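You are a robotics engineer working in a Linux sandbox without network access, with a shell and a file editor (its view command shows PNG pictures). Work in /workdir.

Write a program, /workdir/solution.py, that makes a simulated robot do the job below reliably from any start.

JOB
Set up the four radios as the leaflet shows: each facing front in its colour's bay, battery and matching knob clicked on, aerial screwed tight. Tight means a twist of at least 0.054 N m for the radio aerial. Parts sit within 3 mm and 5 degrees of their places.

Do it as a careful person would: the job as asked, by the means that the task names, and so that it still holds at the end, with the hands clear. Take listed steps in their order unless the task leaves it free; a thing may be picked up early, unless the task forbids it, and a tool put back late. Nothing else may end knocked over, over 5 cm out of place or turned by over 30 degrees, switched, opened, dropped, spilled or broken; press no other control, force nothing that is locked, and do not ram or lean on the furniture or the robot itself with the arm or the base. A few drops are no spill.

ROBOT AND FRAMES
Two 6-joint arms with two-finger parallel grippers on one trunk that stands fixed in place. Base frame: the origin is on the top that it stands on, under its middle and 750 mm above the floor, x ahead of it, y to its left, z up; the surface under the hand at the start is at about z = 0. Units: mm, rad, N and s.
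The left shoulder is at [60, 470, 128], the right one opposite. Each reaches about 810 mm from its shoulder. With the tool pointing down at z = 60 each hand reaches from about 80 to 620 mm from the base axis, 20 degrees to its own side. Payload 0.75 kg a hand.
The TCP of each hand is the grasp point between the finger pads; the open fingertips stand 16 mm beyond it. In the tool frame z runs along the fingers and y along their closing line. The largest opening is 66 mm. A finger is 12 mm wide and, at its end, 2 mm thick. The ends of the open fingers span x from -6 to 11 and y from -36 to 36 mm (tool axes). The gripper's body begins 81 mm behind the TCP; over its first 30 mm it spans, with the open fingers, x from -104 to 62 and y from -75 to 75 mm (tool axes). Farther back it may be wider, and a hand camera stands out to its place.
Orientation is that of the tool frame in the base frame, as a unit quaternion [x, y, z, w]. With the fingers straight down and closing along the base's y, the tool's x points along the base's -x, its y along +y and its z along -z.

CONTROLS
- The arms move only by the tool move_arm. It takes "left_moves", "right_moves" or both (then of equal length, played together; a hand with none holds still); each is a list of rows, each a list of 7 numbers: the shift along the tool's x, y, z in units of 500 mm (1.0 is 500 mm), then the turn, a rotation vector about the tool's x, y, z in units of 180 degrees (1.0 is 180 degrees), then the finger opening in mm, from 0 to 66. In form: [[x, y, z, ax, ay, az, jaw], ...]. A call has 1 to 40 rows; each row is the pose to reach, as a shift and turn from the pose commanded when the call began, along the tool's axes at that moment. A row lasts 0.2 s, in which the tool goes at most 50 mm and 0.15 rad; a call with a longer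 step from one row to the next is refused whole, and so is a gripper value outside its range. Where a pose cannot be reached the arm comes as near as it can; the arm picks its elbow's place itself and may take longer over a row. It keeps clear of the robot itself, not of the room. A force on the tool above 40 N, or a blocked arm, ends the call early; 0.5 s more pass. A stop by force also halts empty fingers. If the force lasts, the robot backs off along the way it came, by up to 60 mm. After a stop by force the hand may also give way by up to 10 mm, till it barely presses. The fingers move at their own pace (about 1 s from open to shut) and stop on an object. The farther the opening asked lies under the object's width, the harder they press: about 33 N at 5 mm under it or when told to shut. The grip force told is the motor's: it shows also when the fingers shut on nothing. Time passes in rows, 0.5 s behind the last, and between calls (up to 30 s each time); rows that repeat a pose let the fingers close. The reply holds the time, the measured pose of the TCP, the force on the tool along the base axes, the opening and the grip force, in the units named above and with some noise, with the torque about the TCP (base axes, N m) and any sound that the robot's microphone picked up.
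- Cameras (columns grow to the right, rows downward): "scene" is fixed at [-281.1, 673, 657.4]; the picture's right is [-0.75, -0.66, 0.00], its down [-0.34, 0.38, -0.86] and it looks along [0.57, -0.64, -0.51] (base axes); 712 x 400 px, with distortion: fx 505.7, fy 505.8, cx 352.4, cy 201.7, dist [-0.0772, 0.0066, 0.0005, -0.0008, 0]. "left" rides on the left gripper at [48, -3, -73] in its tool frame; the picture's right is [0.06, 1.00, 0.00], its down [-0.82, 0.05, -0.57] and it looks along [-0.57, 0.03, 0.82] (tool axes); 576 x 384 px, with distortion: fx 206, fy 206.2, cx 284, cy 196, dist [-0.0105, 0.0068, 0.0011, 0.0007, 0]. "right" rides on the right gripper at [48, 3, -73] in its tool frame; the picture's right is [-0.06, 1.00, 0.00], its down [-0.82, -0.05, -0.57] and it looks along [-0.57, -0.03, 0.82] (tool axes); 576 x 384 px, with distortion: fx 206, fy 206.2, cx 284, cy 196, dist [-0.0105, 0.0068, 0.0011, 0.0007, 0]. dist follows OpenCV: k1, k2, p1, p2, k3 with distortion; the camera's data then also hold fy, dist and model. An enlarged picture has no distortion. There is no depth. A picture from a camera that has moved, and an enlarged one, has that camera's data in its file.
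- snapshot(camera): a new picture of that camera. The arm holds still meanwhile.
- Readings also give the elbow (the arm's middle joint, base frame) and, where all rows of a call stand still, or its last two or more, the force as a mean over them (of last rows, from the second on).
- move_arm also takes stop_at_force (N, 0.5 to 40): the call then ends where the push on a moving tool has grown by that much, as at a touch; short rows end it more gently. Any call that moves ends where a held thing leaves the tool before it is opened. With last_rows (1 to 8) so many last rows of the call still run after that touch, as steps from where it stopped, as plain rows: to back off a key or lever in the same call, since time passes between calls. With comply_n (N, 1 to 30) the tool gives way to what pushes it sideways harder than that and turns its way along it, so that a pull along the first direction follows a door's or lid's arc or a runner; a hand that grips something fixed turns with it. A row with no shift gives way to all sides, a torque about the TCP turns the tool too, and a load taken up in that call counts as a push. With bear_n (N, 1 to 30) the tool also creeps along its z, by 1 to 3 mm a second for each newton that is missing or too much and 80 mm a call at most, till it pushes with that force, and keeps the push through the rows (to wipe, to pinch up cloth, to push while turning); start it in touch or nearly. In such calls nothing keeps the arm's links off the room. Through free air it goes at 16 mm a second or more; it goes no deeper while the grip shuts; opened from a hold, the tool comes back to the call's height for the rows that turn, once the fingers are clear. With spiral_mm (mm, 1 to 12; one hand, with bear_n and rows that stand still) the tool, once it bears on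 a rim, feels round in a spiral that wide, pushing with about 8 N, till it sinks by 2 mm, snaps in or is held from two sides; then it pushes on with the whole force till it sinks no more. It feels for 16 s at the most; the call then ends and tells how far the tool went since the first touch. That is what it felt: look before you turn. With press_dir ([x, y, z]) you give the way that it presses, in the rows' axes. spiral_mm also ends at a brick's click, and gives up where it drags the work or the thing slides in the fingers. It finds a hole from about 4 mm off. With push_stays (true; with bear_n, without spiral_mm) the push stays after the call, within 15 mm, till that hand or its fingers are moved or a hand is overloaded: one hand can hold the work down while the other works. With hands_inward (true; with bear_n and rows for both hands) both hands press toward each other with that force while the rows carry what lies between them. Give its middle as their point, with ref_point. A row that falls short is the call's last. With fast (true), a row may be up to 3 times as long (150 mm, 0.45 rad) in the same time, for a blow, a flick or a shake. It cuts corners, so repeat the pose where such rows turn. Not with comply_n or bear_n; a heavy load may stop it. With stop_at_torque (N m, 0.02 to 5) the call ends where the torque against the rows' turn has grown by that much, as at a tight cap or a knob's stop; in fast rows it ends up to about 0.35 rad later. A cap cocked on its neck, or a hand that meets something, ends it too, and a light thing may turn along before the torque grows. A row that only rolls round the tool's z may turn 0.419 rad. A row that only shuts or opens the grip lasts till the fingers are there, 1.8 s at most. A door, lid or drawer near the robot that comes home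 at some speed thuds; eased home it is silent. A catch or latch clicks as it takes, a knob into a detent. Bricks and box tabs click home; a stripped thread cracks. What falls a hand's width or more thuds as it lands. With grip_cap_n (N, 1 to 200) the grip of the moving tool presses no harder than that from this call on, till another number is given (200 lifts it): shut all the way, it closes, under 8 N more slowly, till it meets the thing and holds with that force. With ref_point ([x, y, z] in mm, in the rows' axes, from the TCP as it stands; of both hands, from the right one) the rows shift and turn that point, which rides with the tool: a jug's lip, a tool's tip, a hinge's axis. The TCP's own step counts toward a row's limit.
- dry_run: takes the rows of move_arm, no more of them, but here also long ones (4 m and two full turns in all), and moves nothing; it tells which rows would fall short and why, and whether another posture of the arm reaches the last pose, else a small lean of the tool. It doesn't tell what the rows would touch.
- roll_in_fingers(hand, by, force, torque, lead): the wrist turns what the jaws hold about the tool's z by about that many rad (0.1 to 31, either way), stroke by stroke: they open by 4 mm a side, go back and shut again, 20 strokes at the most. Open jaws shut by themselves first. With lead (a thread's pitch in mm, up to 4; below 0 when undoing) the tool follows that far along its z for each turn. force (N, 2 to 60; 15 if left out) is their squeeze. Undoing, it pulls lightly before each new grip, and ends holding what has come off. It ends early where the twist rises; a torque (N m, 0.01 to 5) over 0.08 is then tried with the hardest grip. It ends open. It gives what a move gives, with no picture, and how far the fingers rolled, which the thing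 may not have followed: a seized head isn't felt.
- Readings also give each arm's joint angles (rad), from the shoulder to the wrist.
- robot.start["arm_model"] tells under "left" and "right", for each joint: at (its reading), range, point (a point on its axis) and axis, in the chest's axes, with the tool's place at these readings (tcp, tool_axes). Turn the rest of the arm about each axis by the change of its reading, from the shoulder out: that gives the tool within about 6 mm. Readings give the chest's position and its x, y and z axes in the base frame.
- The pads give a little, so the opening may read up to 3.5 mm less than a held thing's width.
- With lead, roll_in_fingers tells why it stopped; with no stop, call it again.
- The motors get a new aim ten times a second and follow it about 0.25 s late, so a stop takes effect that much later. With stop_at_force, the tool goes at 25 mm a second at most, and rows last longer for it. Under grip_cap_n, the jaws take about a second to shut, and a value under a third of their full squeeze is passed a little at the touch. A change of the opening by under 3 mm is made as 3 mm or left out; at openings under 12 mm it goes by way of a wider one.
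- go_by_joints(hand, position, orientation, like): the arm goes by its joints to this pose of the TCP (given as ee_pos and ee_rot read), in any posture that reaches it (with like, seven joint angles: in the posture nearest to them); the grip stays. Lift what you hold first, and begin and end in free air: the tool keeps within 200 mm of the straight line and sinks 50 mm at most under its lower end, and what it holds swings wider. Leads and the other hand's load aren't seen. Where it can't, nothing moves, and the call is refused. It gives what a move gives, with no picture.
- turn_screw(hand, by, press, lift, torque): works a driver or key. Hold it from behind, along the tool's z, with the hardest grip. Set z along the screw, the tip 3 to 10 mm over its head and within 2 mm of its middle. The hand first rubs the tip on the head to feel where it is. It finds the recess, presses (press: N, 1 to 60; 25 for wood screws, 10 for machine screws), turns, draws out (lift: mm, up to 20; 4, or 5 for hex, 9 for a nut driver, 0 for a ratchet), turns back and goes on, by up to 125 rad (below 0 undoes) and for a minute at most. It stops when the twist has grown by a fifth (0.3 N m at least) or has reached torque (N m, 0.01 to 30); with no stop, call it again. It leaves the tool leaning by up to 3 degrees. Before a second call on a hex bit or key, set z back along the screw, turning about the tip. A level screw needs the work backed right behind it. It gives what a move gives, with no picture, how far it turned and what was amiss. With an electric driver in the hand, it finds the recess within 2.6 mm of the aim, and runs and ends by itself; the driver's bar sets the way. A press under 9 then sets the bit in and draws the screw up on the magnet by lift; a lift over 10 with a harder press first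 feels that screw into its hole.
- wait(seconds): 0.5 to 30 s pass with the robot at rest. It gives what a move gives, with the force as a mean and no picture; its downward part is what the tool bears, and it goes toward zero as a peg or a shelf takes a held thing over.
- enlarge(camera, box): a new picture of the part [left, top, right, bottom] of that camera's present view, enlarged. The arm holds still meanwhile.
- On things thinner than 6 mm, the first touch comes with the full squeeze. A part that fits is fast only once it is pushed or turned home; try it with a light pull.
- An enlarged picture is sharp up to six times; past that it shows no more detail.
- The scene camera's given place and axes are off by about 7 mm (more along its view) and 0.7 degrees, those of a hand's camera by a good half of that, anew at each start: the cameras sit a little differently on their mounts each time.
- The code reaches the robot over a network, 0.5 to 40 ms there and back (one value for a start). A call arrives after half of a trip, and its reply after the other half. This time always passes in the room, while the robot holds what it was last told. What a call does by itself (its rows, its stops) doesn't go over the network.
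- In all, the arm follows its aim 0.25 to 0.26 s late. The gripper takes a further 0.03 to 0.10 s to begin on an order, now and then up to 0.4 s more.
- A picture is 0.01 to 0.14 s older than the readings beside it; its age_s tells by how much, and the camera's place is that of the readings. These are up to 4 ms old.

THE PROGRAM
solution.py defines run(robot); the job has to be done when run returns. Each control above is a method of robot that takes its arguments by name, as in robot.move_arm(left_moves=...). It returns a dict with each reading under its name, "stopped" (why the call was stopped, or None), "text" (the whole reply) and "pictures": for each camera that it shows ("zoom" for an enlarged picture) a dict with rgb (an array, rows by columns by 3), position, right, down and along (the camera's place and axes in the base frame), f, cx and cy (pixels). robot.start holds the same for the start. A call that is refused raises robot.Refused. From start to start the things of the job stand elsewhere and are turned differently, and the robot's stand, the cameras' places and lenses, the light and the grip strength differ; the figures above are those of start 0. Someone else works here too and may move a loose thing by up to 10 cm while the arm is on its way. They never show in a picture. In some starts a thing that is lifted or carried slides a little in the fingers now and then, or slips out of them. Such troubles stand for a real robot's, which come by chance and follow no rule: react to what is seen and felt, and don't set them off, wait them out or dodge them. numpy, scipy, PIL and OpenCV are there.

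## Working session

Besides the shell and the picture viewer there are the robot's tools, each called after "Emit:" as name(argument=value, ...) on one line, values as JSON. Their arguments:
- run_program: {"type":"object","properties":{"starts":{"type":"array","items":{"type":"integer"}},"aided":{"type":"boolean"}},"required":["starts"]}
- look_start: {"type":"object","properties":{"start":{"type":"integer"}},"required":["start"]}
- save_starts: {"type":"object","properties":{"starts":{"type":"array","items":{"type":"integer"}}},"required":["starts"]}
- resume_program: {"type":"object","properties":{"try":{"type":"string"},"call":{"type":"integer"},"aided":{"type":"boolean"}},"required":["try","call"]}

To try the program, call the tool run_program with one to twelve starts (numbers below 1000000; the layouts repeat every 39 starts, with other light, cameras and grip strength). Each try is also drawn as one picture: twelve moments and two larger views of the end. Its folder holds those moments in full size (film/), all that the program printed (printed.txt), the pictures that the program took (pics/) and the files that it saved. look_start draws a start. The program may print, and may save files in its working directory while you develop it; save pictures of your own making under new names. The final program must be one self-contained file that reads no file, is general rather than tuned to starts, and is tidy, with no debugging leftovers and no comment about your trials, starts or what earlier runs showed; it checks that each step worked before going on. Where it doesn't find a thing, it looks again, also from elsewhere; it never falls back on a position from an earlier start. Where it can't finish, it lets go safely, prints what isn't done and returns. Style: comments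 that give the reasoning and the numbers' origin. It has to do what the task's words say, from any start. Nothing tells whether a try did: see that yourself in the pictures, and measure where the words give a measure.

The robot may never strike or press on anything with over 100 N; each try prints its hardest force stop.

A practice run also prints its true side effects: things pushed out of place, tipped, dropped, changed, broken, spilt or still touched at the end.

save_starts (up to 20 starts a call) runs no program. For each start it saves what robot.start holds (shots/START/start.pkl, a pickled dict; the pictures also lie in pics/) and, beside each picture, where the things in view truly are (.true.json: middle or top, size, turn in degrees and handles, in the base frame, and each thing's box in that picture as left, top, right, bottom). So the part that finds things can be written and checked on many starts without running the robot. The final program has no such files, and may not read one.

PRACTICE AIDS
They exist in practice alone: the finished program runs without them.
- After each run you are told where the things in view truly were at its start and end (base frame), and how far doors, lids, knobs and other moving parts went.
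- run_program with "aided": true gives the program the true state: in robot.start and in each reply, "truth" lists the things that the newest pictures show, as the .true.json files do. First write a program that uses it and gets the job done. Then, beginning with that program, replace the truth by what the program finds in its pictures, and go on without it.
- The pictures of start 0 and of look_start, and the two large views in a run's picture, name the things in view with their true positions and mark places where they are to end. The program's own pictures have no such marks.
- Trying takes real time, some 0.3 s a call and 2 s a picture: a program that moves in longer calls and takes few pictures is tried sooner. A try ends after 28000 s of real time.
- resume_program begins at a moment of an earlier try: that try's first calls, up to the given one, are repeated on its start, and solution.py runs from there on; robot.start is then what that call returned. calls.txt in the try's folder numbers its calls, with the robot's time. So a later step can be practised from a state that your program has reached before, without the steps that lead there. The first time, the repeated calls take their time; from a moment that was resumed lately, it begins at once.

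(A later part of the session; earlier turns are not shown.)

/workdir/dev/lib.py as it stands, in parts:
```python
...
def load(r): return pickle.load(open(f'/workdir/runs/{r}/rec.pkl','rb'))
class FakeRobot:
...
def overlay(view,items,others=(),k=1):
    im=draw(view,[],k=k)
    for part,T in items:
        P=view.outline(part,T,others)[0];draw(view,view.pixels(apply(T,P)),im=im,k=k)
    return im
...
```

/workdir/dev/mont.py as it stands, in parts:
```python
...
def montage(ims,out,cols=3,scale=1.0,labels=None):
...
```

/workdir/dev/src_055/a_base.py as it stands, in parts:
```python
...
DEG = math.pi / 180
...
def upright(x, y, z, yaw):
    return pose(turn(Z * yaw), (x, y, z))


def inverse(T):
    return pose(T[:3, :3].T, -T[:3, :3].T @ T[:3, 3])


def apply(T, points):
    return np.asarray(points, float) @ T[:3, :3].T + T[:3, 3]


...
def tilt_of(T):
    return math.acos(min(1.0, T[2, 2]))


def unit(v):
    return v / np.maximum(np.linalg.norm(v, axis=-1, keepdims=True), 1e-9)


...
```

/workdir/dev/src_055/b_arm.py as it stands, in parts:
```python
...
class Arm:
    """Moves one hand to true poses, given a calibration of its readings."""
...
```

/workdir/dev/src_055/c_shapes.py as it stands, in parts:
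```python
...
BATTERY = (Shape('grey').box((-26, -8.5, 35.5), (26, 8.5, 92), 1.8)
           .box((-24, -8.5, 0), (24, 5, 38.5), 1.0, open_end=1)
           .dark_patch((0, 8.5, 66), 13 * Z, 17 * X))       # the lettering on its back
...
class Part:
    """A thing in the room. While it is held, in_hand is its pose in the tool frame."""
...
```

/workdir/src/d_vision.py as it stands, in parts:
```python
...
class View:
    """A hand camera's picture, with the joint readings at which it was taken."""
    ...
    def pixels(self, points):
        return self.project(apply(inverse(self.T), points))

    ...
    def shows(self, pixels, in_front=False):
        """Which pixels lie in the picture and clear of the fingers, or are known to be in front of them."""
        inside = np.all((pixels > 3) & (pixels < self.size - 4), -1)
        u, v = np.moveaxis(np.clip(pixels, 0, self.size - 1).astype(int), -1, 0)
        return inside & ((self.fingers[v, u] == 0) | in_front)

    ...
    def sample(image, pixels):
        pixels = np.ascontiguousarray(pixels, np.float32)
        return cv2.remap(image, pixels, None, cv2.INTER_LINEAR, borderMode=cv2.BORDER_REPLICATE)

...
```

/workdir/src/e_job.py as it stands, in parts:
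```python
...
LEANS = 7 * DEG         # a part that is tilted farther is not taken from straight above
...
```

```bash
cd /workdir; cat > dev/ly5.py <<'E'
import json,glob,numpy as np,math
for s in range(39):
    things={}
    for f in glob.glob(f'/workdir/shots/{s}/pics/*.true.json'):
        d=json.load(open(f));d=d['things'] if isinstance(d,dict) else d
        for t in d:
            c=t.get('centre') or t.get('middle') or t.get('top');things[(t['name'],tuple(np.round(c)))]=t
    if s==0: print(list(things.values())[0])
    boards=[t for (n,_),t in things.items() if 'board' in n]
    out=[]
    for (n,c),t in things.items():
        if 'battery' in n or 'aerial' in n:
            bs=[b for b in boards if b['centre'][1]*c[1]>0]
            if not bs: out.append(f'{n[6]}?{c[:2]}{t.get("turn",t.get("yaw"))}');continue
            b=bs[0];k='turn' if 'turn' in b else 'yaw';a=math.radians(b[k]);R=np.array([[math.cos(a),math.sin(a)],[-math.sin(a),math.cos(a)]])
            p=R@(np.array(c[:2])-b['centre'][:2]);dy=(t[k]-b[k]+180)%360-180
            nom=[(-60,2),(60,2)] if 'batt' in n else [(-89,-72),(31,-72)]
            off=min(np.linalg.norm(p-q) for q in nom)
            if off>9 or abs(dy)>5: out.append(f'{n[6:]} {p.round()} {dy:.0f}')
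    print(s,len(boards),sum('battery' in n for n,_ in things),sum('aerial' in n for n,_ in things),out)
E
python dev/ly5.py
```

```text
{'name': 'radio charger', 'centre': [258.0, -42.0, 17.0], 'size': [320.0, 100.0, 34.0], 'yaw': -96.0, 'tilt': 0, 'foot_top_z': [0.0, 34.0], 'box': [-20, -7, 5, 3]}
0 1 3 3 ['b?(np.float64(294.0), np.float64(199.0))-90.0', 'a?(np.float64(220.0), np.float64(228.0))-90.0']
1 0 4 3 ['b?(np.float64(297.0), np.float64(-422.0))-90.0', 'a?(np.float64(223.0), np.float64(-394.0))-90.0', 'b?(np.float64(286.0), np.float64(317.0))-88.0', 'a?(np.float64(212.0), np.float64(343.0))-88.0', 'b?(np.float64(297.0), np.float64(-302.0))-90.0', 'b?(np.float64(290.0), np.float64(197.0))-88.0', 'a?(np.float64(215.0), np.float64(223.0))-88.0']
2 0 4 3 ['b?(np.float64(297.0), np.float64(-422.0))-90.0', 'a?(np.float64(223.0), np.float64(-394.0))-90.0', 'b?(np.float64(267.0), np.float64(319.0))-94.0', 'a?(np.float64(196.0), np.float64(352.0))-94.0', 'b?(np.float64(297.0), np.float64(-302.0))-90.0', 'b?(np.float64(259.0), np.float64(199.0))-94.0', 'a?(np.float64(188.0), np.float64(232.0))-94.0']
3 0 4 3 ['b?(np.float64(283.0), np.float64(-367.0))-94.0', 'a?(np.float64(211.0), np.float64(-334.0))-94.0', 'b?(np.float64(297.0), np.float64(372.0))-90.0', 'b?(np.float64(290.0), np.float64(-247.0))-94.0', 'a?(np.float64(219.0), np.float64(-214.0))-94.0', 'b?(np.float64(297.0), np.float64(252.0))-90.0', 'a?(np.float64(223.0), np.float64(280.0))-90.0']
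4 0 4 3 ['b?(np.float64(297.0), np.float64(-372.0))-90.0', 'a?(np.float64(223.0), np.float64(-344.0))-90.0', 'b?(np.float64(303.0), np.float64(368.0))-87.0', 'a?(np.float64(228.0), np.float64(393.0))-87.0', 'b?(np.float64(297.0), np.float64(-252.0))-90.0', 'a?(np.float64(223.0), np.float64(-224.0))-90.0', 'b?(np.float64(309.0), np.float64(248.0))-87.0']
5 0 4 3 ['b?(np.float64(297.0), np.float64(-372.0))-90.0', 'a?(np.float64(223.0), np.float64(-344.0))-90.0', 'b?(np.float64(297.0), np.float64(372.0))-90.0', 'a?(np.float64(223.0), np.float64(400.0))-90.0', 'b?(np.float64(297.0), np.float64(-252.0))-90.0', 'a?(np.float64(223.0), np.float64(-224.0))-90.0', 'b?(np.float64(297.0), np.float64(252.0))-90.0']
6 0 4 3 ['b?(np.float64(299.0), np.float64(-322.0))-91.0', 'a?(np.float64(226.0), np.float64(-292.0))-91.0', 'b?(np.float64(283.0), np.float64(416.0))-88.0', 'a?(np.float64(208.0), np.float64(441.0))-88.0', 'b?(np.float64(302.0), np.float64(-202.0))-91.0', 'a?(np.float64(229.0), np.float64(-172.0))-91.0', 'b?(np.float64(287.0), np.float64(296.0))-88.0']
7 0 4 3 ['b?(np.float64(297.0), np.float64(-372.0))-90.0', 'a?(np.float64(223.0), np.float64(-344.0))-90.0', 'b?(np.float64(297.0), np.float64(372.0))-90.0', 'a?(np.float64(223.0), np.float64(400.0))-90.0', 'b?(np.float64(297.0), np.float64(-252.0))-90.0', 'a?(np.float64(223.0), np.float64(-224.0))-90.0', 'b?(np.float64(297.0), np.float64(252.0))-90.0']
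8 0 4 3 ['b?(np.float64(312.0), np.float64(-373.0))-90.0', 'a?(np.float64(239.0), np.float64(-345.0))-90.0', 'b?(np.float64(297.0), np.float64(372.0))-90.0', 'a?(np.float64(223.0), np.float64(400.0))-90.0', 'b?(np.float64(312.0), np.float64(-253.0))-90.0', 'a?(np.float64(238.0), np.float64(-225.0))-90.0', 'b?(np.float64(297.0), np.float64(252.0))-90.0']
9 0 4 3 ['b?(np.float64(297.0), np.float64(-422.0))-90.0', 'a?(np.float64(223.0), np.float64(-394.0))-90.0', 'b?(np.float64(297.0), np.float64(322.0))-90.0', 'a?(np.float64(223.0), np.float64(350.0))-90.0', 'b?(np.float64(297.0), np.float64(-302.0))-90.0', 'a?(np.float64(223.0), np.float64(-274.0))-90.0', 'b?(np.float64(297.0), np.float64(202.0))-90.0']
10 0 4 3 ['b?(np.float64(303.0), np.float64(-312.0))-88.0', 'a?(np.float64(228.0), np.float64(-287.0))-88.0', 'b?(np.float64(280.0), np.float64(414.0))-90.0', 'a?(np.float64(206.0), np.float64(442.0))-90.0', 'b?(np.float64(298.0), np.float64(-192.0))-88.0', 'a?(np.float64(223.0), np.float64(-167.0))-88.0', 'b?(np.float64(281.0), np.float64(294.0))-90.0']
11 0 4 3 ['b?(np.float64(281.0), np.float64(-415.0))-91.0', 'a?(np.float64(208.0), np.float64(-385.0))-91.0', 'b?(np.float64(297.0), np.float64(322.0))-90.0', 'b?(np.float64(284.0), np.float64(-295.0))-91.0', 'a?(np.float64(211.0), np.float64(-265.0))-91.0', 'b?(np.float64(297.0), np.float64(202.0))-90.0', 'a?(np.float64(223.0), np.float64(230.0))-90.0']
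12 0 4 4 ['b?(np.float64(283.0), np.float64(-365.0))-91.0', 'a?(np.float64(210.0), np.float64(-336.0))-91.0', 'b?(np.float64(297.0), np.float64(372.0))-90.0', 'a?(np.float64(223.0), np.float64(400.0))-90.0', 'b?(np.float64(285.0), np.float64(-245.0))-91.0', 'a?(np.float64(212.0), np.float64(-216.0))-91.0', 'b?(np.float64(297.0), np.float64(252.0))-90.0', 'a?(np.float64(223.0), np.float64(280.0))-90.0']
13 0 4 3 ['b?(np.float64(261.0), np.float64(-318.0))-93.0', 'a?(np.float64(189.0), np.float64(-286.0))-93.0', 'b?(np.float64(297.0), np.float64(422.0))-90.0', 'a?(np.float64(223.0), np.float64(450.0))-90.0', 'b?(np.float64(267.0), np.float64(-198.0))-93.0', 'a?(np.float64(195.0), np.float64(-167.0))-93.0', 'b?(np.float64(297.0), np.float64(302.0))-90.0']
14 2 4 3 []
15 0 4 4 ['b?(np.float64(297.0), np.float64(-372.0))-90.0', 'a?(np.float64(223.0), np.float64(-344.0))-90.0', 'b?(np.float64(282.0), np.float64(369.0))-91.0', 'a?(np.float64(209.0), np.float64(399.0))-91.0', 'b?(np.float64(297.0), np.float64(-252.0))-90.0', 'a?(np.float64(223.0), np.float64(-224.0))-90.0', 'b?(np.float64(279.0), np.float64(249.0))-91.0', 'a?(np.float64(206.0), np.float64(279.0))-91.0']
16 0 4 3 ['b?(np.float64(297.0), np.float64(-372.0))-90.0', 'a?(np.float64(223.0), np.float64(-344.0))-90.0', 'b?(np.float64(297.0), np.float64(372.0))-90.0', 'a?(np.float64(223.0), np.float64(400.0))-90.0', 'b?(np.float64(297.0), np.float64(-252.0))-90.0', 'a?(np.float64(223.0), np.float64(-224.0))-90.0', 'b?(np.float64(297.0), np.float64(252.0))-90.0']
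17 0 4 4 ['b?(np.float64(253.0), np.float64(-311.0))-97.0', 'a?(np.float64(183.0), np.float64(-274.0))-97.0', 'b?(np.float64(307.0), np.float64(421.0))-88.0', 'a?(np.float64(232.0), np.float64(447.0))-88.0', 'b?(np.float64(267.0), np.float64(-191.0))-97.0', 'a?(np.float64(197.0), np.float64(-155.0))-97.0', 'b?(np.float64(311.0), np.float64(301.0))-88.0', 'a?(np.float64(236.0), np.float64(327.0))-88.0']
18 0 4 3 ['b?(np.float64(297.0), np.float64(-372.0))-90.0', 'a?(np.float64(223.0), np.float64(-344.0))-90.0', 'b?(np.float64(297.0), np.float64(372.0))-90.0', 'b?(np.float64(297.0), np.float64(-252.0))-90.0', 'a?(np.float64(223.0), np.float64(-224.0))-90.0', 'b?(np.float64(297.0), np.float64(252.0))-90.0', 'a?(np.float64(223.0), np.float64(280.0))-90.0']
19 0 4 3 ['b?(np.float64(302.0), np.float64(-415.0))-89.0', 'a?(np.float64(228.0), np.float64(-388.0))-89.0', 'b?(np.float64(297.0), np.float64(322.0))-90.0', 'a?(np.float64(223.0), np.float64(350.0))-90.0', 'b?(np.float64(301.0), np.float64(-295.0))-89.0', 'a?(np.float64(226.0), np.float64(-268.0))-89.0', 'b?(np.float64(297.0), np.float64(202.0))-90.0']
20 0 4 4 ['b?(np.float64(297.0), np.float64(-372.0))-90.0', 'a?(np.float64(223.0), np.float64(-344.0))-90.0', 'b?(np.float64(297.0), np.float64(372.0))-90.0', 'a?(np.float64(223.0), np.float64(400.0))-90.0', 'b?(np.float64(297.0), np.float64(-252.0))-90.0', 'a?(np.float64(223.0), np.float64(-224.0))-90.0', 'b?(np.float64(297.0), np.float64(252.0))-90.0', 'a?(np.float64(223.0), np.float64(280.0))-90.0']
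21 0 4 3 ['b?(np.float64(297.0), np.float64(-322.0))-90.0', 'a?(np.float64(223.0), np.float64(-294.0))-90.0', 'b?(np.float64(303.0), np.float64(416.0))-93.0', 'a?(np.float64(231.0), np.float64(448.0))-93.0', 'b?(np.float64(297.0), np.float64(-202.0))-90.0', 'a?(np.float64(223.0), np.float64(-174.0))-90.0', 'b?(np.float64(296.0), np.float64(296.0))-93.0']
22 0 4 3 ['b?(np.float64(280.0), np.float64(-374.0))-90.0', 'a?(np.float64(207.0), np.float64(-346.0))-90.0', 'b?(np.float64(297.0), np.float64(372.0))-90.0', 'a?(np.float64(223.0), np.float64(400.0))-90.0', 'b?(np.float64(280.0), np.float64(-254.0))-90.0', 'a?(np.float64(206.0), np.float64(-226.0))-90.0', 'b?(np.float64(297.0), np.float64(252.0))-90.0']
23 0 4 3 ['b?(np.float64(297.0), np.float64(-372.0))-90.0', 'a?(np.float64(223.0), np.float64(-344.0))-90.0', 'b?(np.float64(303.0), np.float64(364.0))-89.0', 'a?(np.float64(229.0), np.float64(390.0))-89.0', 'b?(np.float64(297.0), np.float64(-252.0))-90.0', 'a?(np.float64(223.0), np.float64(-224.0))-90.0', 'b?(np.float64(306.0), np.float64(244.0))-89.0']
24 1 4 3 ['b?(np.float64(281.0), np.float64(369.0))-88.0', 'a?(np.float64(207.0), np.float64(394.0))-88.0', 'b?(np.float64(286.0), np.float64(249.0))-88.0']
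25 1 4 3 ['b?(np.float64(297.0), np.float64(322.0))-90.0', 'a?(np.float64(223.0), np.float64(350.0))-90.0', 'b?(np.float64(297.0), np.float64(202.0))-90.0', 'a?(np.float64(223.0), np.float64(230.0))-90.0']
26 0 4 3 ['b?(np.float64(307.0), np.float64(-367.0))-90.0', 'a?(np.float64(233.0), np.float64(-340.0))-90.0', 'b?(np.float64(311.0), np.float64(369.0))-90.0', 'a?(np.float64(237.0), np.float64(397.0))-90.0', 'b?(np.float64(307.0), np.float64(-247.0))-90.0', 'a?(np.float64(233.0), np.float64(-220.0))-90.0', 'b?(np.float64(311.0), np.float64(249.0))-90.0']
27 0 4 4 ['b?(np.float64(297.0), np.float64(-372.0))-90.0', 'a?(np.float64(223.0), np.float64(-344.0))-90.0', 'b?(np.float64(277.0), np.float64(370.0))-93.0', 'a?(np.float64(205.0), np.float64(401.0))-93.0', 'b?(np.float64(297.0), np.float64(-252.0))-90.0', 'a?(np.float64(223.0), np.float64(-224.0))-90.0', 'b?(np.float64(272.0), np.float64(250.0))-93.0', 'a?(np.float64(199.0), np.float64(281.0))-93.0']
28 0 4 3 ['b?(np.float64(283.0), np.float64(-367.0))-91.0', 'a?(np.float64(210.0), np.float64(-338.0))-91.0', 'b?(np.float64(309.0), np.float64(368.0))-93.0', 'b?(np.float64(284.0), np.float64(-247.0))-91.0', 'a?(np.float64(211.0), np.float64(-218.0))-91.0', 'b?(np.float64(303.0), np.float64(248.0))-93.0', 'a?(np.float64(231.0), np.float64(280.0))-93.0']
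29 0 4 3 ['b?(np.float64(297.0), np.float64(-372.0))-90.0', 'a?(np.float64(223.0), np.float64(-344.0))-90.0', 'b?(np.float64(274.0), np.float64(364.0))-89.0', 'b?(np.float64(297.0), np.float64(-252.0))-90.0', 'a?(np.float64(223.0), np.float64(-224.0))-90.0', 'b?(np.float64(275.0), np.float64(244.0))-89.0', 'a?(np.float64(201.0), np.float64(271.0))-89.0']
30 0 4 3 ['b?(np.float64(297.0), np.float64(-372.0))-90.0', 'a?(np.float64(223.0), np.float64(-344.0))-90.0', 'b?(np.float64(296.0), np.float64(368.0))-90.0', 'b?(np.float64(297.0), np.float64(-252.0))-90.0', 'a?(np.float64(223.0), np.float64(-224.0))-90.0', 'b?(np.float64(297.0), np.float64(248.0))-90.0', 'a?(np.float64(223.0), np.float64(275.0))-90.0']
31 0 4 3 ['b?(np.float64(297.0), np.float64(-368.0))-89.0', 'a?(np.float64(223.0), np.float64(-341.0))-89.0', 'b?(np.float64(297.0), np.float64(372.0))-90.0', 'a?(np.float64(223.0), np.float64(400.0))-90.0', 'b?(np.float64(296.0), np.float64(-248.0))-89.0', 'a?(np.float64(221.0), np.float64(-221.0))-89.0', 'b?(np.float64(297.0), np.float64(252.0))-90.0']
32 0 4 3 ['b?(np.float64(297.0), np.float64(-372.0))-90.0', 'a?(np.float64(223.0), np.float64(-344.0))-90.0', 'b?(np.float64(288.0), np.float64(370.0))-88.0', 'a?(np.float64(213.0), np.float64(395.0))-88.0', 'b?(np.float64(297.0), np.float64(-252.0))-90.0', 'a?(np.float64(223.0), np.float64(-224.0))-90.0', 'b?(np.float64(292.0), np.float64(250.0))-88.0']
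33 0 4 3 ['b?(np.float64(297.0), np.float64(-372.0))-90.0', 'a?(np.float64(223.0), np.float64(-344.0))-90.0', 'b?(np.float64(284.0), np.float64(364.0))-92.0', 'a?(np.float64(212.0), np.float64(394.0))-92.0', 'b?(np.float64(297.0), np.float64(-252.0))-90.0', 'a?(np.float64(223.0), np.float64(-224.0))-90.0', 'b?(np.float64(281.0), np.float64(244.0))-92.0']
34 0 4 3 ['b?(np.float64(297.0), np.float64(-322.0))-90.0', 'a?(np.float64(223.0), np.float64(-294.0))-90.0', 'b?(np.float64(298.0), np.float64(416.0))-90.0', 'a?(np.float64(225.0), np.float64(445.0))-90.0', 'b?(np.float64(297.0), np.float64(-202.0))-90.0', 'a?(np.float64(223.0), np.float64(-174.0))-90.0', 'b?(np.float64(297.0), np.float64(296.0))-90.0']
35 0 4 4 ['b?(np.float64(289.0), np.float64(-419.0))-90.0', 'a?(np.float64(216.0), np.float64(-391.0))-90.0', 'b?(np.float64(297.0), np.float64(322.0))-90.0', 'a?(np.float64(223.0), np.float64(350.0))-90.0', 'b?(np.float64(290.0), np.float64(-299.0))-90.0', 'a?(np.float64(216.0), np.float64(-271.0))-90.0', 'b?(np.float64(297.0), np.float64(202.0))-90.0', 'a?(np.float64(223.0), np.float64(230.0))-90.0']
36 0 4 3 ['b?(np.float64(290.0), np.float64(-372.0))-91.0', 'a?(np.float64(217.0), np.float64(-342.0))-91.0', 'b?(np.float64(282.0), np.float64(364.0))-86.0', 'a?(np.float64(207.0), np.float64(387.0))-86.0', 'b?(np.float64(312.0), np.float64(-248.0))95.0', 'a?(np.float64(219.0), np.float64(-222.0))-91.0', 'b?(np.float64(290.0), np.float64(244.0))-86.0']
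37 0 4 3 ['b?(np.float64(297.0), np.float64(-372.0))-90.0', 'a?(np.float64(223.0), np.float64(-344.0))-90.0', 'b?(np.float64(300.0), np.float64(373.0))-91.0', 'a?(np.float64(226.0), np.float64(402.0))-91.0', 'b?(np.float64(297.0), np.float64(-252.0))-90.0', 'a?(np.float64(223.0), np.float64(-224.0))-90.0', 'b?(np.float64(299.0), np.float64(253.0))-91.0']
38 0 4 4 ['b?(np.float64(284.0), np.float64(-364.0))-92.0', 'a?(np.float64(211.0), np.float64(-333.0))-92.0', 'b?(np.float64(297.0), np.float64(372.0))-90.0', 'a?(np.float64(223.0), np.float64(400.0))-90.0', 'b?(np.float64(289.0), np.float64(-244.0))-92.0', 'a?(np.float64(216.0), np.float64(-213.0))-92.0', 'b?(np.float64(297.0), np.float64(252.0))-90.0', 'a?(np.float64(223.0), np.float64(280.0))-90.0']
```

```bash
cd /workdir; cp dev/final_063.py solution.py; cat dev/sv.py dev/ed.py dev/mont.py; sed -n 1,40p dev/lc.py; ls runs | sed 's/_start.*//' | uniq -c | tail -22; ls runs/*/rec.pkl | wc -l; df -h /workdir | tail -1; nproc
```

```text
from replay import *
import lib
run,name=sys.argv[1],sys.argv[2]
st,log,notes=load(run);R=Replay(st,log);job=Job(R)
class Stop(Exception): pass
po=Job.places_of
def places_of(s,views,part,*a):
    h=po(s,views,part,*a)
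    if str(part)==name and h and h[0][0]>0.45:
        T=h[0][1];ims=[]
        for v in views:
            c=v.pixels(apply(T,[(0,0,50)]))[0];x,y=np.clip(c-60,0,v.size-120).astype(int)
            im=overlay(v,[(part,T)],s.parts,k=3)[3*y:3*y+360,3*x:3*x+360]
            t=cv2.resize(np.dstack([v.tint(part.tint)*255]*3).astype(np.uint8)[y:y+120,x:x+120],(360,360))
            ims.append(np.vstack([im,t]))
        cv2.imwrite('/workdir/pics/a.png',np.hstack(ims)[...,::-1]);print(h[0][0]);raise Stop
    return h
Job.places_of=places_of
try:
    for a in job.arms: job.rest(a)
    for a in job.arms: job.survey_board(a,job.survey_charger(a))
except Stop: pass
class Ed:
    def __init__(s,f): s.f='/workdir/'+f;s.s=open(s.f).read()
    def __enter__(s): return s
    def __exit__(s,t,*a):
        if t is None: open(s.f,'w').write(s.s)
    def rep(s,a,b,n=1):
        assert s.s.count(a)==n,(s.s.count(a),a)
        s.s=s.s.replace(a,b)
    def span(s,a,b,new):
        i=s.s.index(a);j=s.s.index(b,i) if b else len(s.s);s.s=s.s[:i]+new+s.s[j:]
import sys,pickle,numpy as np,cv2
def montage(ims,out,cols=3,scale=1.0,labels=None):
    h=max(i.shape[0] for i in ims); w=max(i.shape[1] for i in ims)
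    rows=(len(ims)+cols-1)//cols
    W=np.zeros((h*rows,w*cols,3),np.uint8)
    for k,i in enumerate(ims):
        i=np.ascontiguousarray(i).copy()
        if labels is not None: cv2.putText(i,str(labels[k]),(4,16),cv2.FONT_HERSHEY_SIMPLEX,0.55,(255,255,0),1,cv2.LINE_AA)
        W[(k//cols)*h:(k//cols)*h+i.shape[0],(k%cols)*w:(k%cols)*w+i.shape[1]]=i
    if scale!=1: W=cv2.resize(W,None,fx=scale,fy=scale,interpolation=cv2.INTER_AREA if scale<1 else cv2.INTER_CUBIC)
    cv2.imwrite(out,W[:,:,::-1])
if __name__=='__main__':
    L=pickle.load(open(sys.argv[1],'rb'))['log']
    idx=[int(a) for a in sys.argv[3:]]
    montage([L[i]['pic']['rgb'] for i in idx],sys.argv[2],labels=idx)
from lib import *
import copy
def cases(pat='030'):
    for d in sorted(glob.glob(f'/workdir/runs/{pat}_*')):
        run=os.path.basename(d);st,log,_=load(run);states=pickle.load(open(d+'/states.pkl','rb'))[1]
        old=[]
        for k,c in enumerate(pickle.load(open(d+'/cases.pkl','rb'))):
            S=pickle.loads(states[c['call']]);job=Job(FakeRobot(st))
            job.parts=[Part(p['name'],SH[p['name']]) for p in S['parts']]
            for p,dd in zip(job.parts,S['parts']): p.__dict__.update(dd)
            job.charger=job.parts[0]
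            for a,dd in zip(job.arms,S['arms']): a.__dict__.update(dd)
            def mk(idx,q,w,side):
                a=job.arms[side=='left'];a.q=q;a.width=w
                return View(a,list(log[idx][2]['pictures'].values())[0])
            part=job.parts[c['part']];best=None
            for v in c['far']:
                for t in log[v[0]][2]['truth']:
                    if part.name in t['name'].split()[-1] and (part.colour or '') in t['name'] and t['centre'][2]>0:
                        if any(np.linalg.norm(apply(o.T,o.shape.height/2*Z)-t['centre'])<14 for o in job.parts if o is not part and o.name==part.name): continue
                        if any(n==part.name and np.linalg.norm(np.subtract(o,t['centre']))<14 for n,o in old): continue
                        d=np.linalg.norm(part.T[:2,3]-t['centre'][:2])
                        if d<260 and (best is None or d<best[0]): best=d,t
            if c['truth']: old.append((part.name,c['truth']['centre']))
            if best is None: continue
            old.append((part.name,best[1]['centre']))
            if not c['truth'] or np.linalg.norm(np.subtract(best[1]['centre'],c['truth']['centre']))>25: c['near']=[]
            else: best=0,[t for t in log[c['near'][0][0]][2]['truth'] if t['name']==best[1]['name'] and np.linalg.norm(np.subtract(t['centre'],best[1]['centre']))<40][0]
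            c['truth']=best[1]
            yield f'{run[9:]}.{k}',job,job.parts[c['part']],[mk(*v) for v in c['far']],[mk(*v) for v in c['near']],c['truth']
      1 042
      1 043
     12 044
      1 045
     12 046
     12 047
      8 048
      1 049
      1 050
      1 051
      1 052
     12 053
      1 054
     10 055
      3 056
      1 057
      1 058
      1 059
      1 060
     12 061
     12 062
     10 063
166
/dev/vda        252G   35G   47G  43% /
2
```

```bash
cd /workdir; cat dev/lib.py dev/replay.py; cat dev/hs.py | head -30; ls runs/062_start220; grep -n "battery" runs/062_start220/log.txt | head -30
```

```text
import pickle,sys,glob,os
sys.path.insert(0,'/workdir/dev')
from mont import montage
for _f in sorted(glob.glob('/workdir/src/*.py')): exec(compile(open(_f).read(),_f,'exec'))
np.set_printoptions(suppress=True,linewidth=220,precision=2)
def load(r): return pickle.load(open(f'/workdir/runs/{r}/rec.pkl','rb'))
class FakeRobot:
    def __init__(s,st): s.start=st
def draw(view,pts,col=(255,0,255),im=None,k=1):
    if im is None: im=cv2.resize(np.clip(view.image*150,0,255).astype(np.uint8),None,fx=k,fy=k,interpolation=cv2.INTER_CUBIC)
    for u,v in pts:
        if -5<u<view.size[0]+5 and -5<v<view.size[1]+5: cv2.circle(im,(int(round(((u+.5)*k-.5)*16)),int(round(((v+.5)*k-.5)*16))),9,col,-1,cv2.LINE_AA,4)
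    return im
def overlay(view,items,others=(),k=1):
    im=draw(view,[],k=k)
    for part,T in items:
        P=view.outline(part,T,others)[0];draw(view,view.pixels(apply(T,P)),im=im,k=k)
    return im
def truth_of(st,log):
    th={}
    for r in [st]+[l[2] for l in log]:
        for t in r.get('truth') or []: th.setdefault((t['name'],round(t['centre'][0]/20),round(t['centre'][1]/20)),t)
    return list(th.values())
SH=dict(radio=RADIO,battery=BATTERY,knob=KNOB,aerial=AERIAL,charger=CHARGER,board=BOARD)
def revive(st,log,n):
    arm=Arm(FakeRobot(st),n['side']);arm.cal=n['cal'];arm.white=n['white'];arm.q=n['q'];arm.width=n['width']
    v=View(arm,list(log[n['idx']][2]['pictures'].values())[0]);p=Part(n['name'],SH[n['name']],n['colour'],n['T']);p.buried=n['buried']
    O=[]
    for a,c,T,h in n['others']: o=Part(a,SH[a],c,T);o.in_hand=h;O.append(o)
    return v,p,O
# replays the survey of a recorded run offline
from lib import *
class Replay:
    def __init__(s,st,log): s.start=st;s.log=log;s.i=0;s.Refused=Exception
    def __getattr__(s,n):
        def g(**k):
            m,kk,r=s.log[s.i];s.i+=1
            assert m==n,(m,n,s.i)
            return r
        return g
if __name__=='__main__':
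    st,log,notes=load(sys.argv[1]);R=Replay(st,log);job=Job(R)
    f=search
    def search2(views,part,spots,others=(),yaws=range(0,360,15)):
        h=f(views,part,spots,others,yaws);global VIEWS;VIEWS=views
        print(R.i,part,len(views),[(round(s,2),T[:2,3].round(),round(yaw_of(T)/DEG)) for s,T in h]);return h
    import lib;lib.search=search2
    for a in job.arms: job.rest(a)
    for a in job.arms: job.survey_board(a,job.survey_charger(a))
    montage([overlay(v,[(p,p.T) for p in job.parts],job.parts) for v in VIEWS[:6]],'/workdir/pics/a.png',labels=[str(i) for i in range(6)],scale=0.85)
from lib import *
st,log,_=load('029_start0')
ims=[]
for n,k,r in log:
    if n=='move_arm': last=r
    if n=='enlarge':
        p=r['pictures']['zoom'];im=np.clip(p['rgb'].astype(float)**0.6*255**0.4,0,255).astype(np.uint8).copy()
        T=pose(Rotation.from_quat(last['right_ee_rot']).as_matrix(),last['right_ee_pos'])
        pts=apply(inverse(camera_pose(p))@T,hand_points(66))
        uv=(p['cx'],p['cy'])+p['f']*pts[:,:2]/pts[:,2:]
        for u,v in uv: cv2.circle(im,(int(u),int(v)),1,(255,0,255),-1)
        ims.append(im);print(im.shape,p['f'])
montage(ims,'/workdir/pics/a.png',cols=2)
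calls.txt
film
film.png
log.txt
pics
printed.txt
rec.pkl
solution.py
states.pkl
1:[29] survey right [-0.1 -0.5  0.3  4.1  1.8 -4.7] [-0.1 -0.1  0.9] [ 0.   0.2 -0. ] [ 2.8 -3.5  5. ] [('charger', array([288.6, -43.4]), -64), ('board', array([ 286., -352.]), -90), ('aerial', array([ 212.4, -266.5]), -1), ('battery', array([ 286.9, -292.8]), -88), ('aerial', array([ 214.4, -386.6]), 0), ('battery', array([ 288.9, -413. ]), -89), ('red radio', array([ 359.7, -412.1]), -89), ('green radio', array([ 362.6, -302.6]), -11), ('green knob', array([ 215.5, -443.1]), 0), ('blue knob', array([ 213.4, -322.8]), 0)]
2:[56] survey left [ 1.2 -0.5  0.  -0.5  0.2  1.5] [-23.5   4.7   0.5] [-0.1  0.1  0.1] [-2.  -3.4 -0.5] [('charger', array([288.6, -43.4]), -64), ('board', array([ 286., -352.]), -90), ('aerial', array([ 212.4, -266.5]), -1), ('battery', array([ 286.9, -292.8]), -88), ('aerial', array([ 214.4, -386.6]), 0), ('battery', array([ 288.9, -413. ]), -89), ('red radio', array([ 359.7, -412.1]), -89), ('green radio', array([ 362.6, -302.6]), -11), ('green knob', array([ 215.5, -443.1]), 0), ('blue knob', array([ 213.4, -322.8]), 0), ('board', array([274., 271.]), -90), ('aerial', array([200.3, 358.3]), 0), ('battery', array([274.6, 331.8]), -90), ('aerial', array([202.8, 238.3]), 0), ('battery', array([276.9, 211.8]), -88), ('yellow radio', array([345.2, 333. ]), -89), ('blue radio', array([329.7, 216.3]), 114), ('red knob', array([192.7, 294.9]), 0), ('yellow knob', array([204.1, 182.3]), 0)]
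99:[254] install battery green radio
100:[258]     sight 51 battery  sup 0.91 n 111 d [-0.1 -0.6  1.1  0.  -0.2 -1.2]
102:[268]     sight 52 battery held sup 0.75 n 138 d [-0.6 -0.7  0.1  0.3  0.3  0.4]
103:[268]   picked True right battery w 51.1 [ 0.8 -0.6 87.6]
104:[272]     sight 53 battery held sup 0.75 n 138 d [ 0.2  0.   0.1  0.  -0.1  0.1]
107:[275]     sight 55 battery held sup 0.73 n 138 d [ 0.  0. -0.  0. -0.  0.]
111:[280]     sight 57 battery held sup 0.75 n 138 d [-0.  0. -0.  0.  0.  0.]
117:[286]     sight 59 battery held sup 0.78 n 107 d [ 0.4  1.6 -0.1  1.2 -0.3  0.3]
122:[299]   done battery [0. 0. 0. 0. 0. 0.]
123:[299] install battery blue radio
124:[302]     sight 61 battery  sup 0.95 n 111 d [-0.4 -0.3  1.4  0.  -0.2 -0.6]
126:[312]     sight 62 battery held sup 0.63 n 139 d [-0.   2.1  0.4  2.3 -0.2  0.1]
127:[313]     sight 63 battery held sup 0.64 n 139 d [-0.8  2.5 -0.1  1.8  0.6 -0.2]
128:[314]     sight 64 battery held sup 0.64 n 139 d [-0.7  1.6 -2.4  1.1  0.5 -0.4]
129:[314]   picked True right battery w 51.1 [ 4.   0.9 85.3]
130:[318]     sight 65 battery held sup 0.77 n 138 d [-0.1 -0.8 -2.6 -0.5  0.1 -0.3]
133:[321]     sight 67 battery held sup 0.74 n 138 d [ 0.3  0.1  0.1  0.  -0.2  0.1]
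137:[327]     sight 69 battery held sup 0.74 n 138 d [ 0.  0.  0. -0.  0.  0.]
143:[334]     sight 71 battery held sup 0.69 n 108 d [-0.2  0.2 -0.1  0.2  0.2 -0. ]
144:[335]     sight 72 battery held sup 0.81 n 108 d [-0.1  0.5 -0.   0.4  0.1 -0. ]
149:[347]   done battery [0. 0. 0. 0. 0. 0.]
150:[347] install battery red radio
151:[353]     sight 74 battery  sup 0.95 n 111 d [ 0.5 -0.1  1.3  0.1 -0.2  0.9]
153:[363]     sight 75 battery held sup 0.84 n 139 d [ 1.2 -0.3  0.6  0.3 -0.8  0.1]
154:[363]   picked True left battery w 51.1 [ 2.2  1.2 86.1]
155:[367]     sight 76 battery held sup 0.78 n 139 d [ 0.   0.3  0.1  0.1 -0.  -0. ]
158:[370]     sight 78 battery held sup 0.78 n 139 d [-0.  0. -0.  0.  0. -0.]
162:[374]     sight 80 battery held sup 0.75 n 139 d [-0.  0.  0.  0.  0.  0.]
```

```bash
cd /workdir/dev; cat > fc0.py <<'E'
from lib import *
out=[]
dirs=[d for d in sorted(glob.glob('/workdir/runs/*/rec.pkl')) if d.split('/')[-2][:3] in('044','046','047','048','053','056','061','062')]
for d in dirs[int(sys.argv[1])::2]:
    run=d.split('/')[-2]
    st,log,notes=load(run);prev=None
    for n in notes:
        if n['name']=='battery' and n['support']>0.55 and log[n['idx']][0]=='enlarge':
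            if not n['held'] or prev is False:
                n=dict(n);pic=list(log[n['idx']][2]['pictures'].values())[0]
                out.append((run,{k:v for k,v in st.items() if k!='truth'} if not out or out[-1][0]!=run else None,n,pic))
            prev=n['held']
    print(run,len(out),flush=True)
pickle.dump(out,open(f'/workdir/dev/faces{sys.argv[1]}.pkl','wb'))
E
(python fc0.py 0 | tail -1) & (python fc0.py 1 | tail -1); wait; ls -la faces*.pkl
```

```text
062_start219 349
062_start220 393
-rw-r--r-- 1 agent agent 354330373 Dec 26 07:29 faces0.pkl
-rw-r--r-- 1 agent agent 318382337 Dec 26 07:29 faces1.pkl
```

```bash
cd /workdir/dev; cat > fc1.py <<'E'
from lib import *
def items():
    for k in (0,1):
        st=None
        for run,s,n,pic in pickle.load(open(f'/workdir/dev/faces{k}.pkl','rb')):
            st=s or st
            arm=Arm(FakeRobot(st),n['side']);arm.cal=n['cal'];arm.white=n['white'];arm.q=n['q'];arm.width=n['width']
            v=View(arm,pic);p=Part('battery',BATTERY,None,n['T']);p.buried=n['buried']
            yield run,n,v,p
if __name__=='__main__':
    res=[]
    for run,n,v,p in items():
        eye=apply(inverse(p.T),v.T[:3,3]);side=np.sign(eye[1])
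        g=np.stack(np.meshgrid(np.arange(-28,28,.5)*-side,[8.5*side],np.arange(94,-2,-.5),indexing='ij'),-1)[:,0].transpose(1,0,2)
        px=v.pixels(apply(p.T,g));im=v.sample(v.image,px)
        res.append(dict(run=run,idx=n['idx'],held=n['held'],side=side,facing=unit(eye-(0,8.5*side,66))[1]*side,im=im.astype(np.float16),shown=v.shows(px),tilt=tilt_of(p.T)/DEG,buried=p.buried))
    pickle.dump(res,open('/workdir/dev/rect.pkl','wb'))
    import collections;print(collections.Counter((r['held'],r['side'],round(r['facing'],1)) for r in res))
    ims=[]
    for held in (False,True):
        for side in (1,-1):
            rs=[r for r in res if r['held']==held and r['side']==side]
            ims+=[np.clip(rs[int(k)]['im'].astype(float)*170,0,255).astype(np.uint8) for k in np.linspace(0,len(rs)-1,16)]
    montage(ims,'/workdir/pics/a.png',cols=16)
E
python fc1.py
```

```text
Counter({(False, np.float64(1.0), np.float64(0.3)): 186, (True, np.float64(1.0), np.float64(0.4)): 186, (True, np.float64(1.0), np.float64(0.3)): 117, (False, np.float64(1.0), np.float64(0.2)): 116, (True, np.float64(-1.0), np.float64(0.3)): 31, (False, np.float64(-1.0), np.float64(0.2)): 27, (False, np.float64(-1.0), np.float64(0.3)): 25, (True, np.float64(-1.0), np.float64(0.4)): 23, (False, np.float64(1.0), np.float64(0.9)): 3, (True, np.float64(1.0), np.float64(0.9)): 3, (False, np.float64(1.0), np.float64(1.0)): 3, (False, np.float64(-1.0), np.float64(1.0)): 3, (True, np.float64(-1.0), np.float64(1.0)): 2, (False, np.float64(-1.0), np.float64(-0.0)): 2, (False, np.float64(1.0), np.float64(-0.0)): 2, (True, np.float64(1.0), np.float64(0.7)): 1, (False, np.float64(-1.0), np.float64(0.6)): 1, (True, np.float64(-1.0), np.float64(0.9)): 1, (False, np.float64(-1.0), np.float64(0.7)): 1, (False, np.float64(1.0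), np.float64(0.4)): 1, (False, np.float64(1.0), np.float64(0.7)): 1, (True, np.float64(1.0), np.float64(1.0)): 1, (True, np.float64(-1.0), np.float64(-0.1)): 1, (True, np.float64(1.0), np.float64(-0.1)): 1, (False, np.float64(1.0), np.float64(0.6)): 1, (True, np.float64(1.0), np.float64(-0.0)): 1, (True, np.float64(-1.0), np.float64(-0.0)): 1, (True, np.float64(1.0), np.float64(0.8)): 1})
```

View /workdir/pics/a.png

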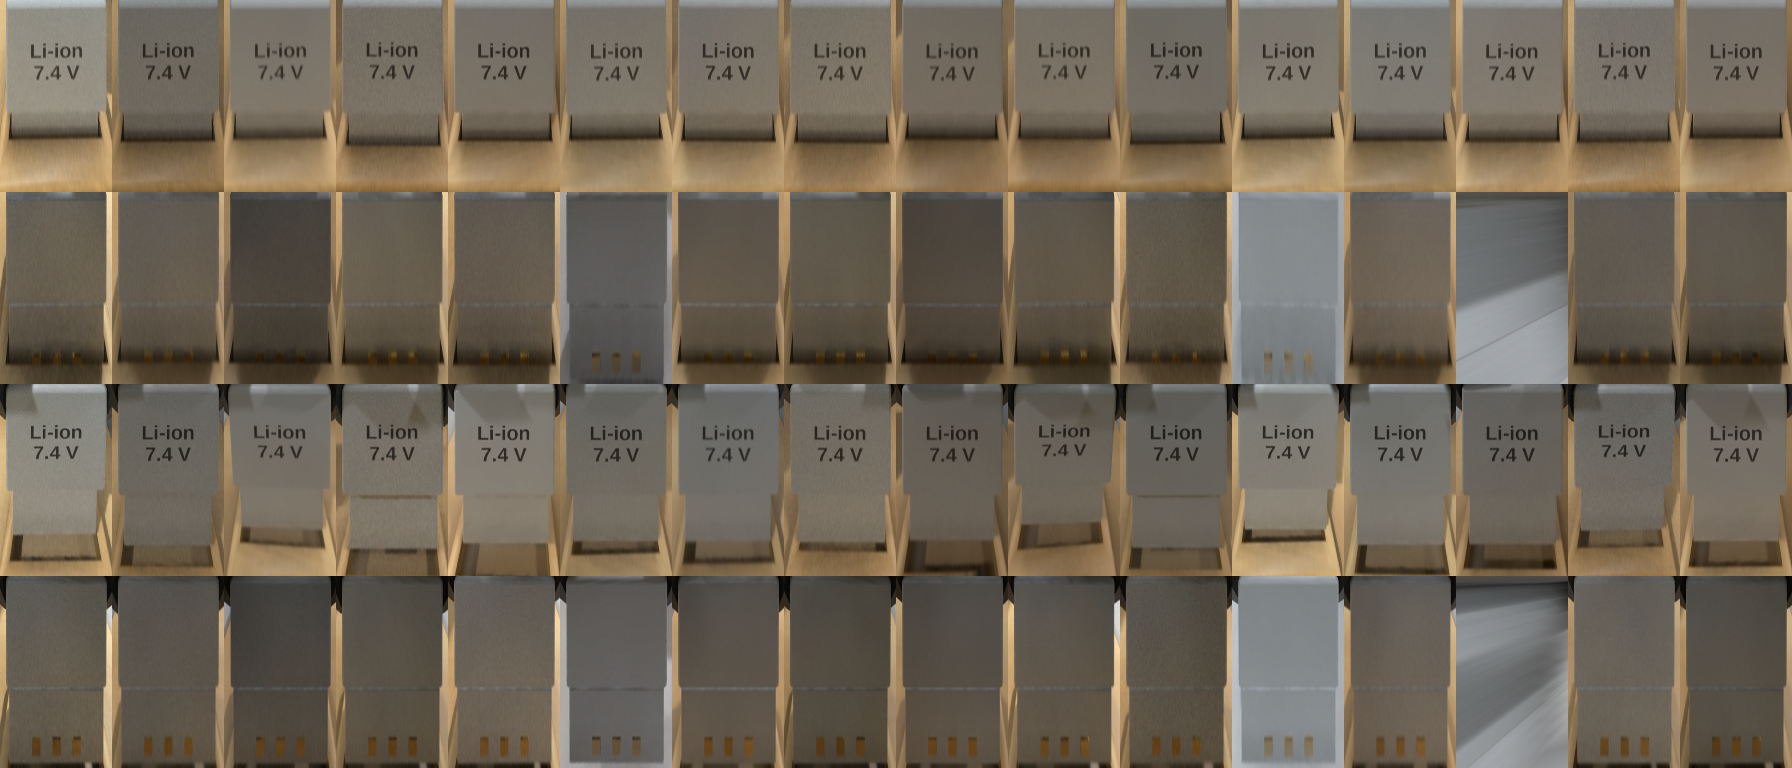

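```bash
cd /workdir/dev; cat > fc2.py <<'E'
from fc1 import *
res=[]
for run,n,v,p in items():
    if n['held'] or tilt_of(p.T)>LEANS: continue
    eye=apply(inverse(p.T),v.T[:3,3]);side=np.sign(eye[1])
    T=p.T if side>0 else p.T@upright(0,0,0,math.pi)
    pts,normal=BATTERY.telltale
    px=v.pixels(apply(T,pts));light=v.sample(v.image,px[None]).max(2)
    sq=light.reshape(21,21)
    # strokes: darker than both sides along rows
    bh=cv2.morphologyEx(sq,cv2.MORPH_BLACKHAT,np.ones((1,3),np.uint8))
    res.append((side,np.quantile(light,0.06)/np.median(light),np.quantile(bh,0.92)/np.median(light),v.shows(px).all(),unit(apply(inverse(T),v.T[:3,3])-pts.mean(0))@normal,n['support']))
r=np.array(res,float)
for side in (1,-1):
    a=r[r[:,0]==side];print(side,len(a),'shown',a[:,3].mean())
    for c in (1,2,4,5): print('  ',c,np.quantile(a[:,c],[0,.01,.1,.5,.9,.99,1]))
E
python fc2.py
```

```text
1 302 shown 1.0
   1 [0.44 0.44 0.48 0.55 0.61 0.7  0.98]
   2 [0.01 0.2  0.25 0.31 0.37 0.45 0.46]
   4 [0.18 0.21 0.23 0.26 0.28 0.3  0.31]
   5 [0.73 0.83 0.89 0.95 0.97 0.99 1.  ]
-1 52 shown 1.0
   1 [0.92 0.93 0.94 0.97 0.98 0.99 0.99]
   2 [0.01 0.01 0.01 0.01 0.03 0.04 0.04]
   4 [0.18 0.19 0.22 0.25 0.28 0.3  0.3 ]
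   5 [0.78 0.81 0.86 0.88 0.94 0.97 0.97]
```

```bash
cd /workdir/dev; cat >> fc2.py <<'E'
ims=[]
for run,n,v,p in items():
    if n['held'] or tilt_of(p.T)>LEANS: continue
    eye=apply(inverse(p.T),v.T[:3,3]);side=np.sign(eye[1])
    px=v.pixels(apply(p.T,BATTERY.telltale[0]));light=v.sample(v.image,px[None]).max(2)
    if side>0 and np.quantile(light,0.06)/np.median(light)>0.66:
        print(run,n['idx'],np.quantile(light,0.06)/np.median(light),n['support'],p.T[:3,3],p.buried);ims.append(overlay(v,[(p,p.T)]))
montage(ims,'/workdir/pics/a.png',cols=3)
E
python fc2.py | tail -n +11
```

```text
044_start93 208 0.6909661 0.963302752293578 [ 301.61 -249.53    9.86] 13.5
044_start93 230 0.6638082 0.9351851851851852 [ 302.57 -250.02   10.18] 13.5
044_start93 277 0.71114516 0.9363636363636364 [ 302.72 -369.89   10.68] 13.5
047_start134 332 0.67406625 0.7272727272727273 [ 249.86 -311.22   12.28] 13.5
048_start160 360 0.97827125 0.8125 [ 300.22 -372.37   11.12] 13.5
061_start202 256 0.6774707 0.9818181818181818 [ 309.23 -371.48   11.04] 13.5
061_start199 324 0.7083126 0.8899082568807339 [ 299.19 -252.1    10.42] 13.5
061_start199 369 0.70494753 0.8909090909090909 [ 298.97 -372.44   10.64] 13.5
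061_start207 497 0.68146133 0.8909090909090909 [313.97 366.8   10.52] 13.5
```

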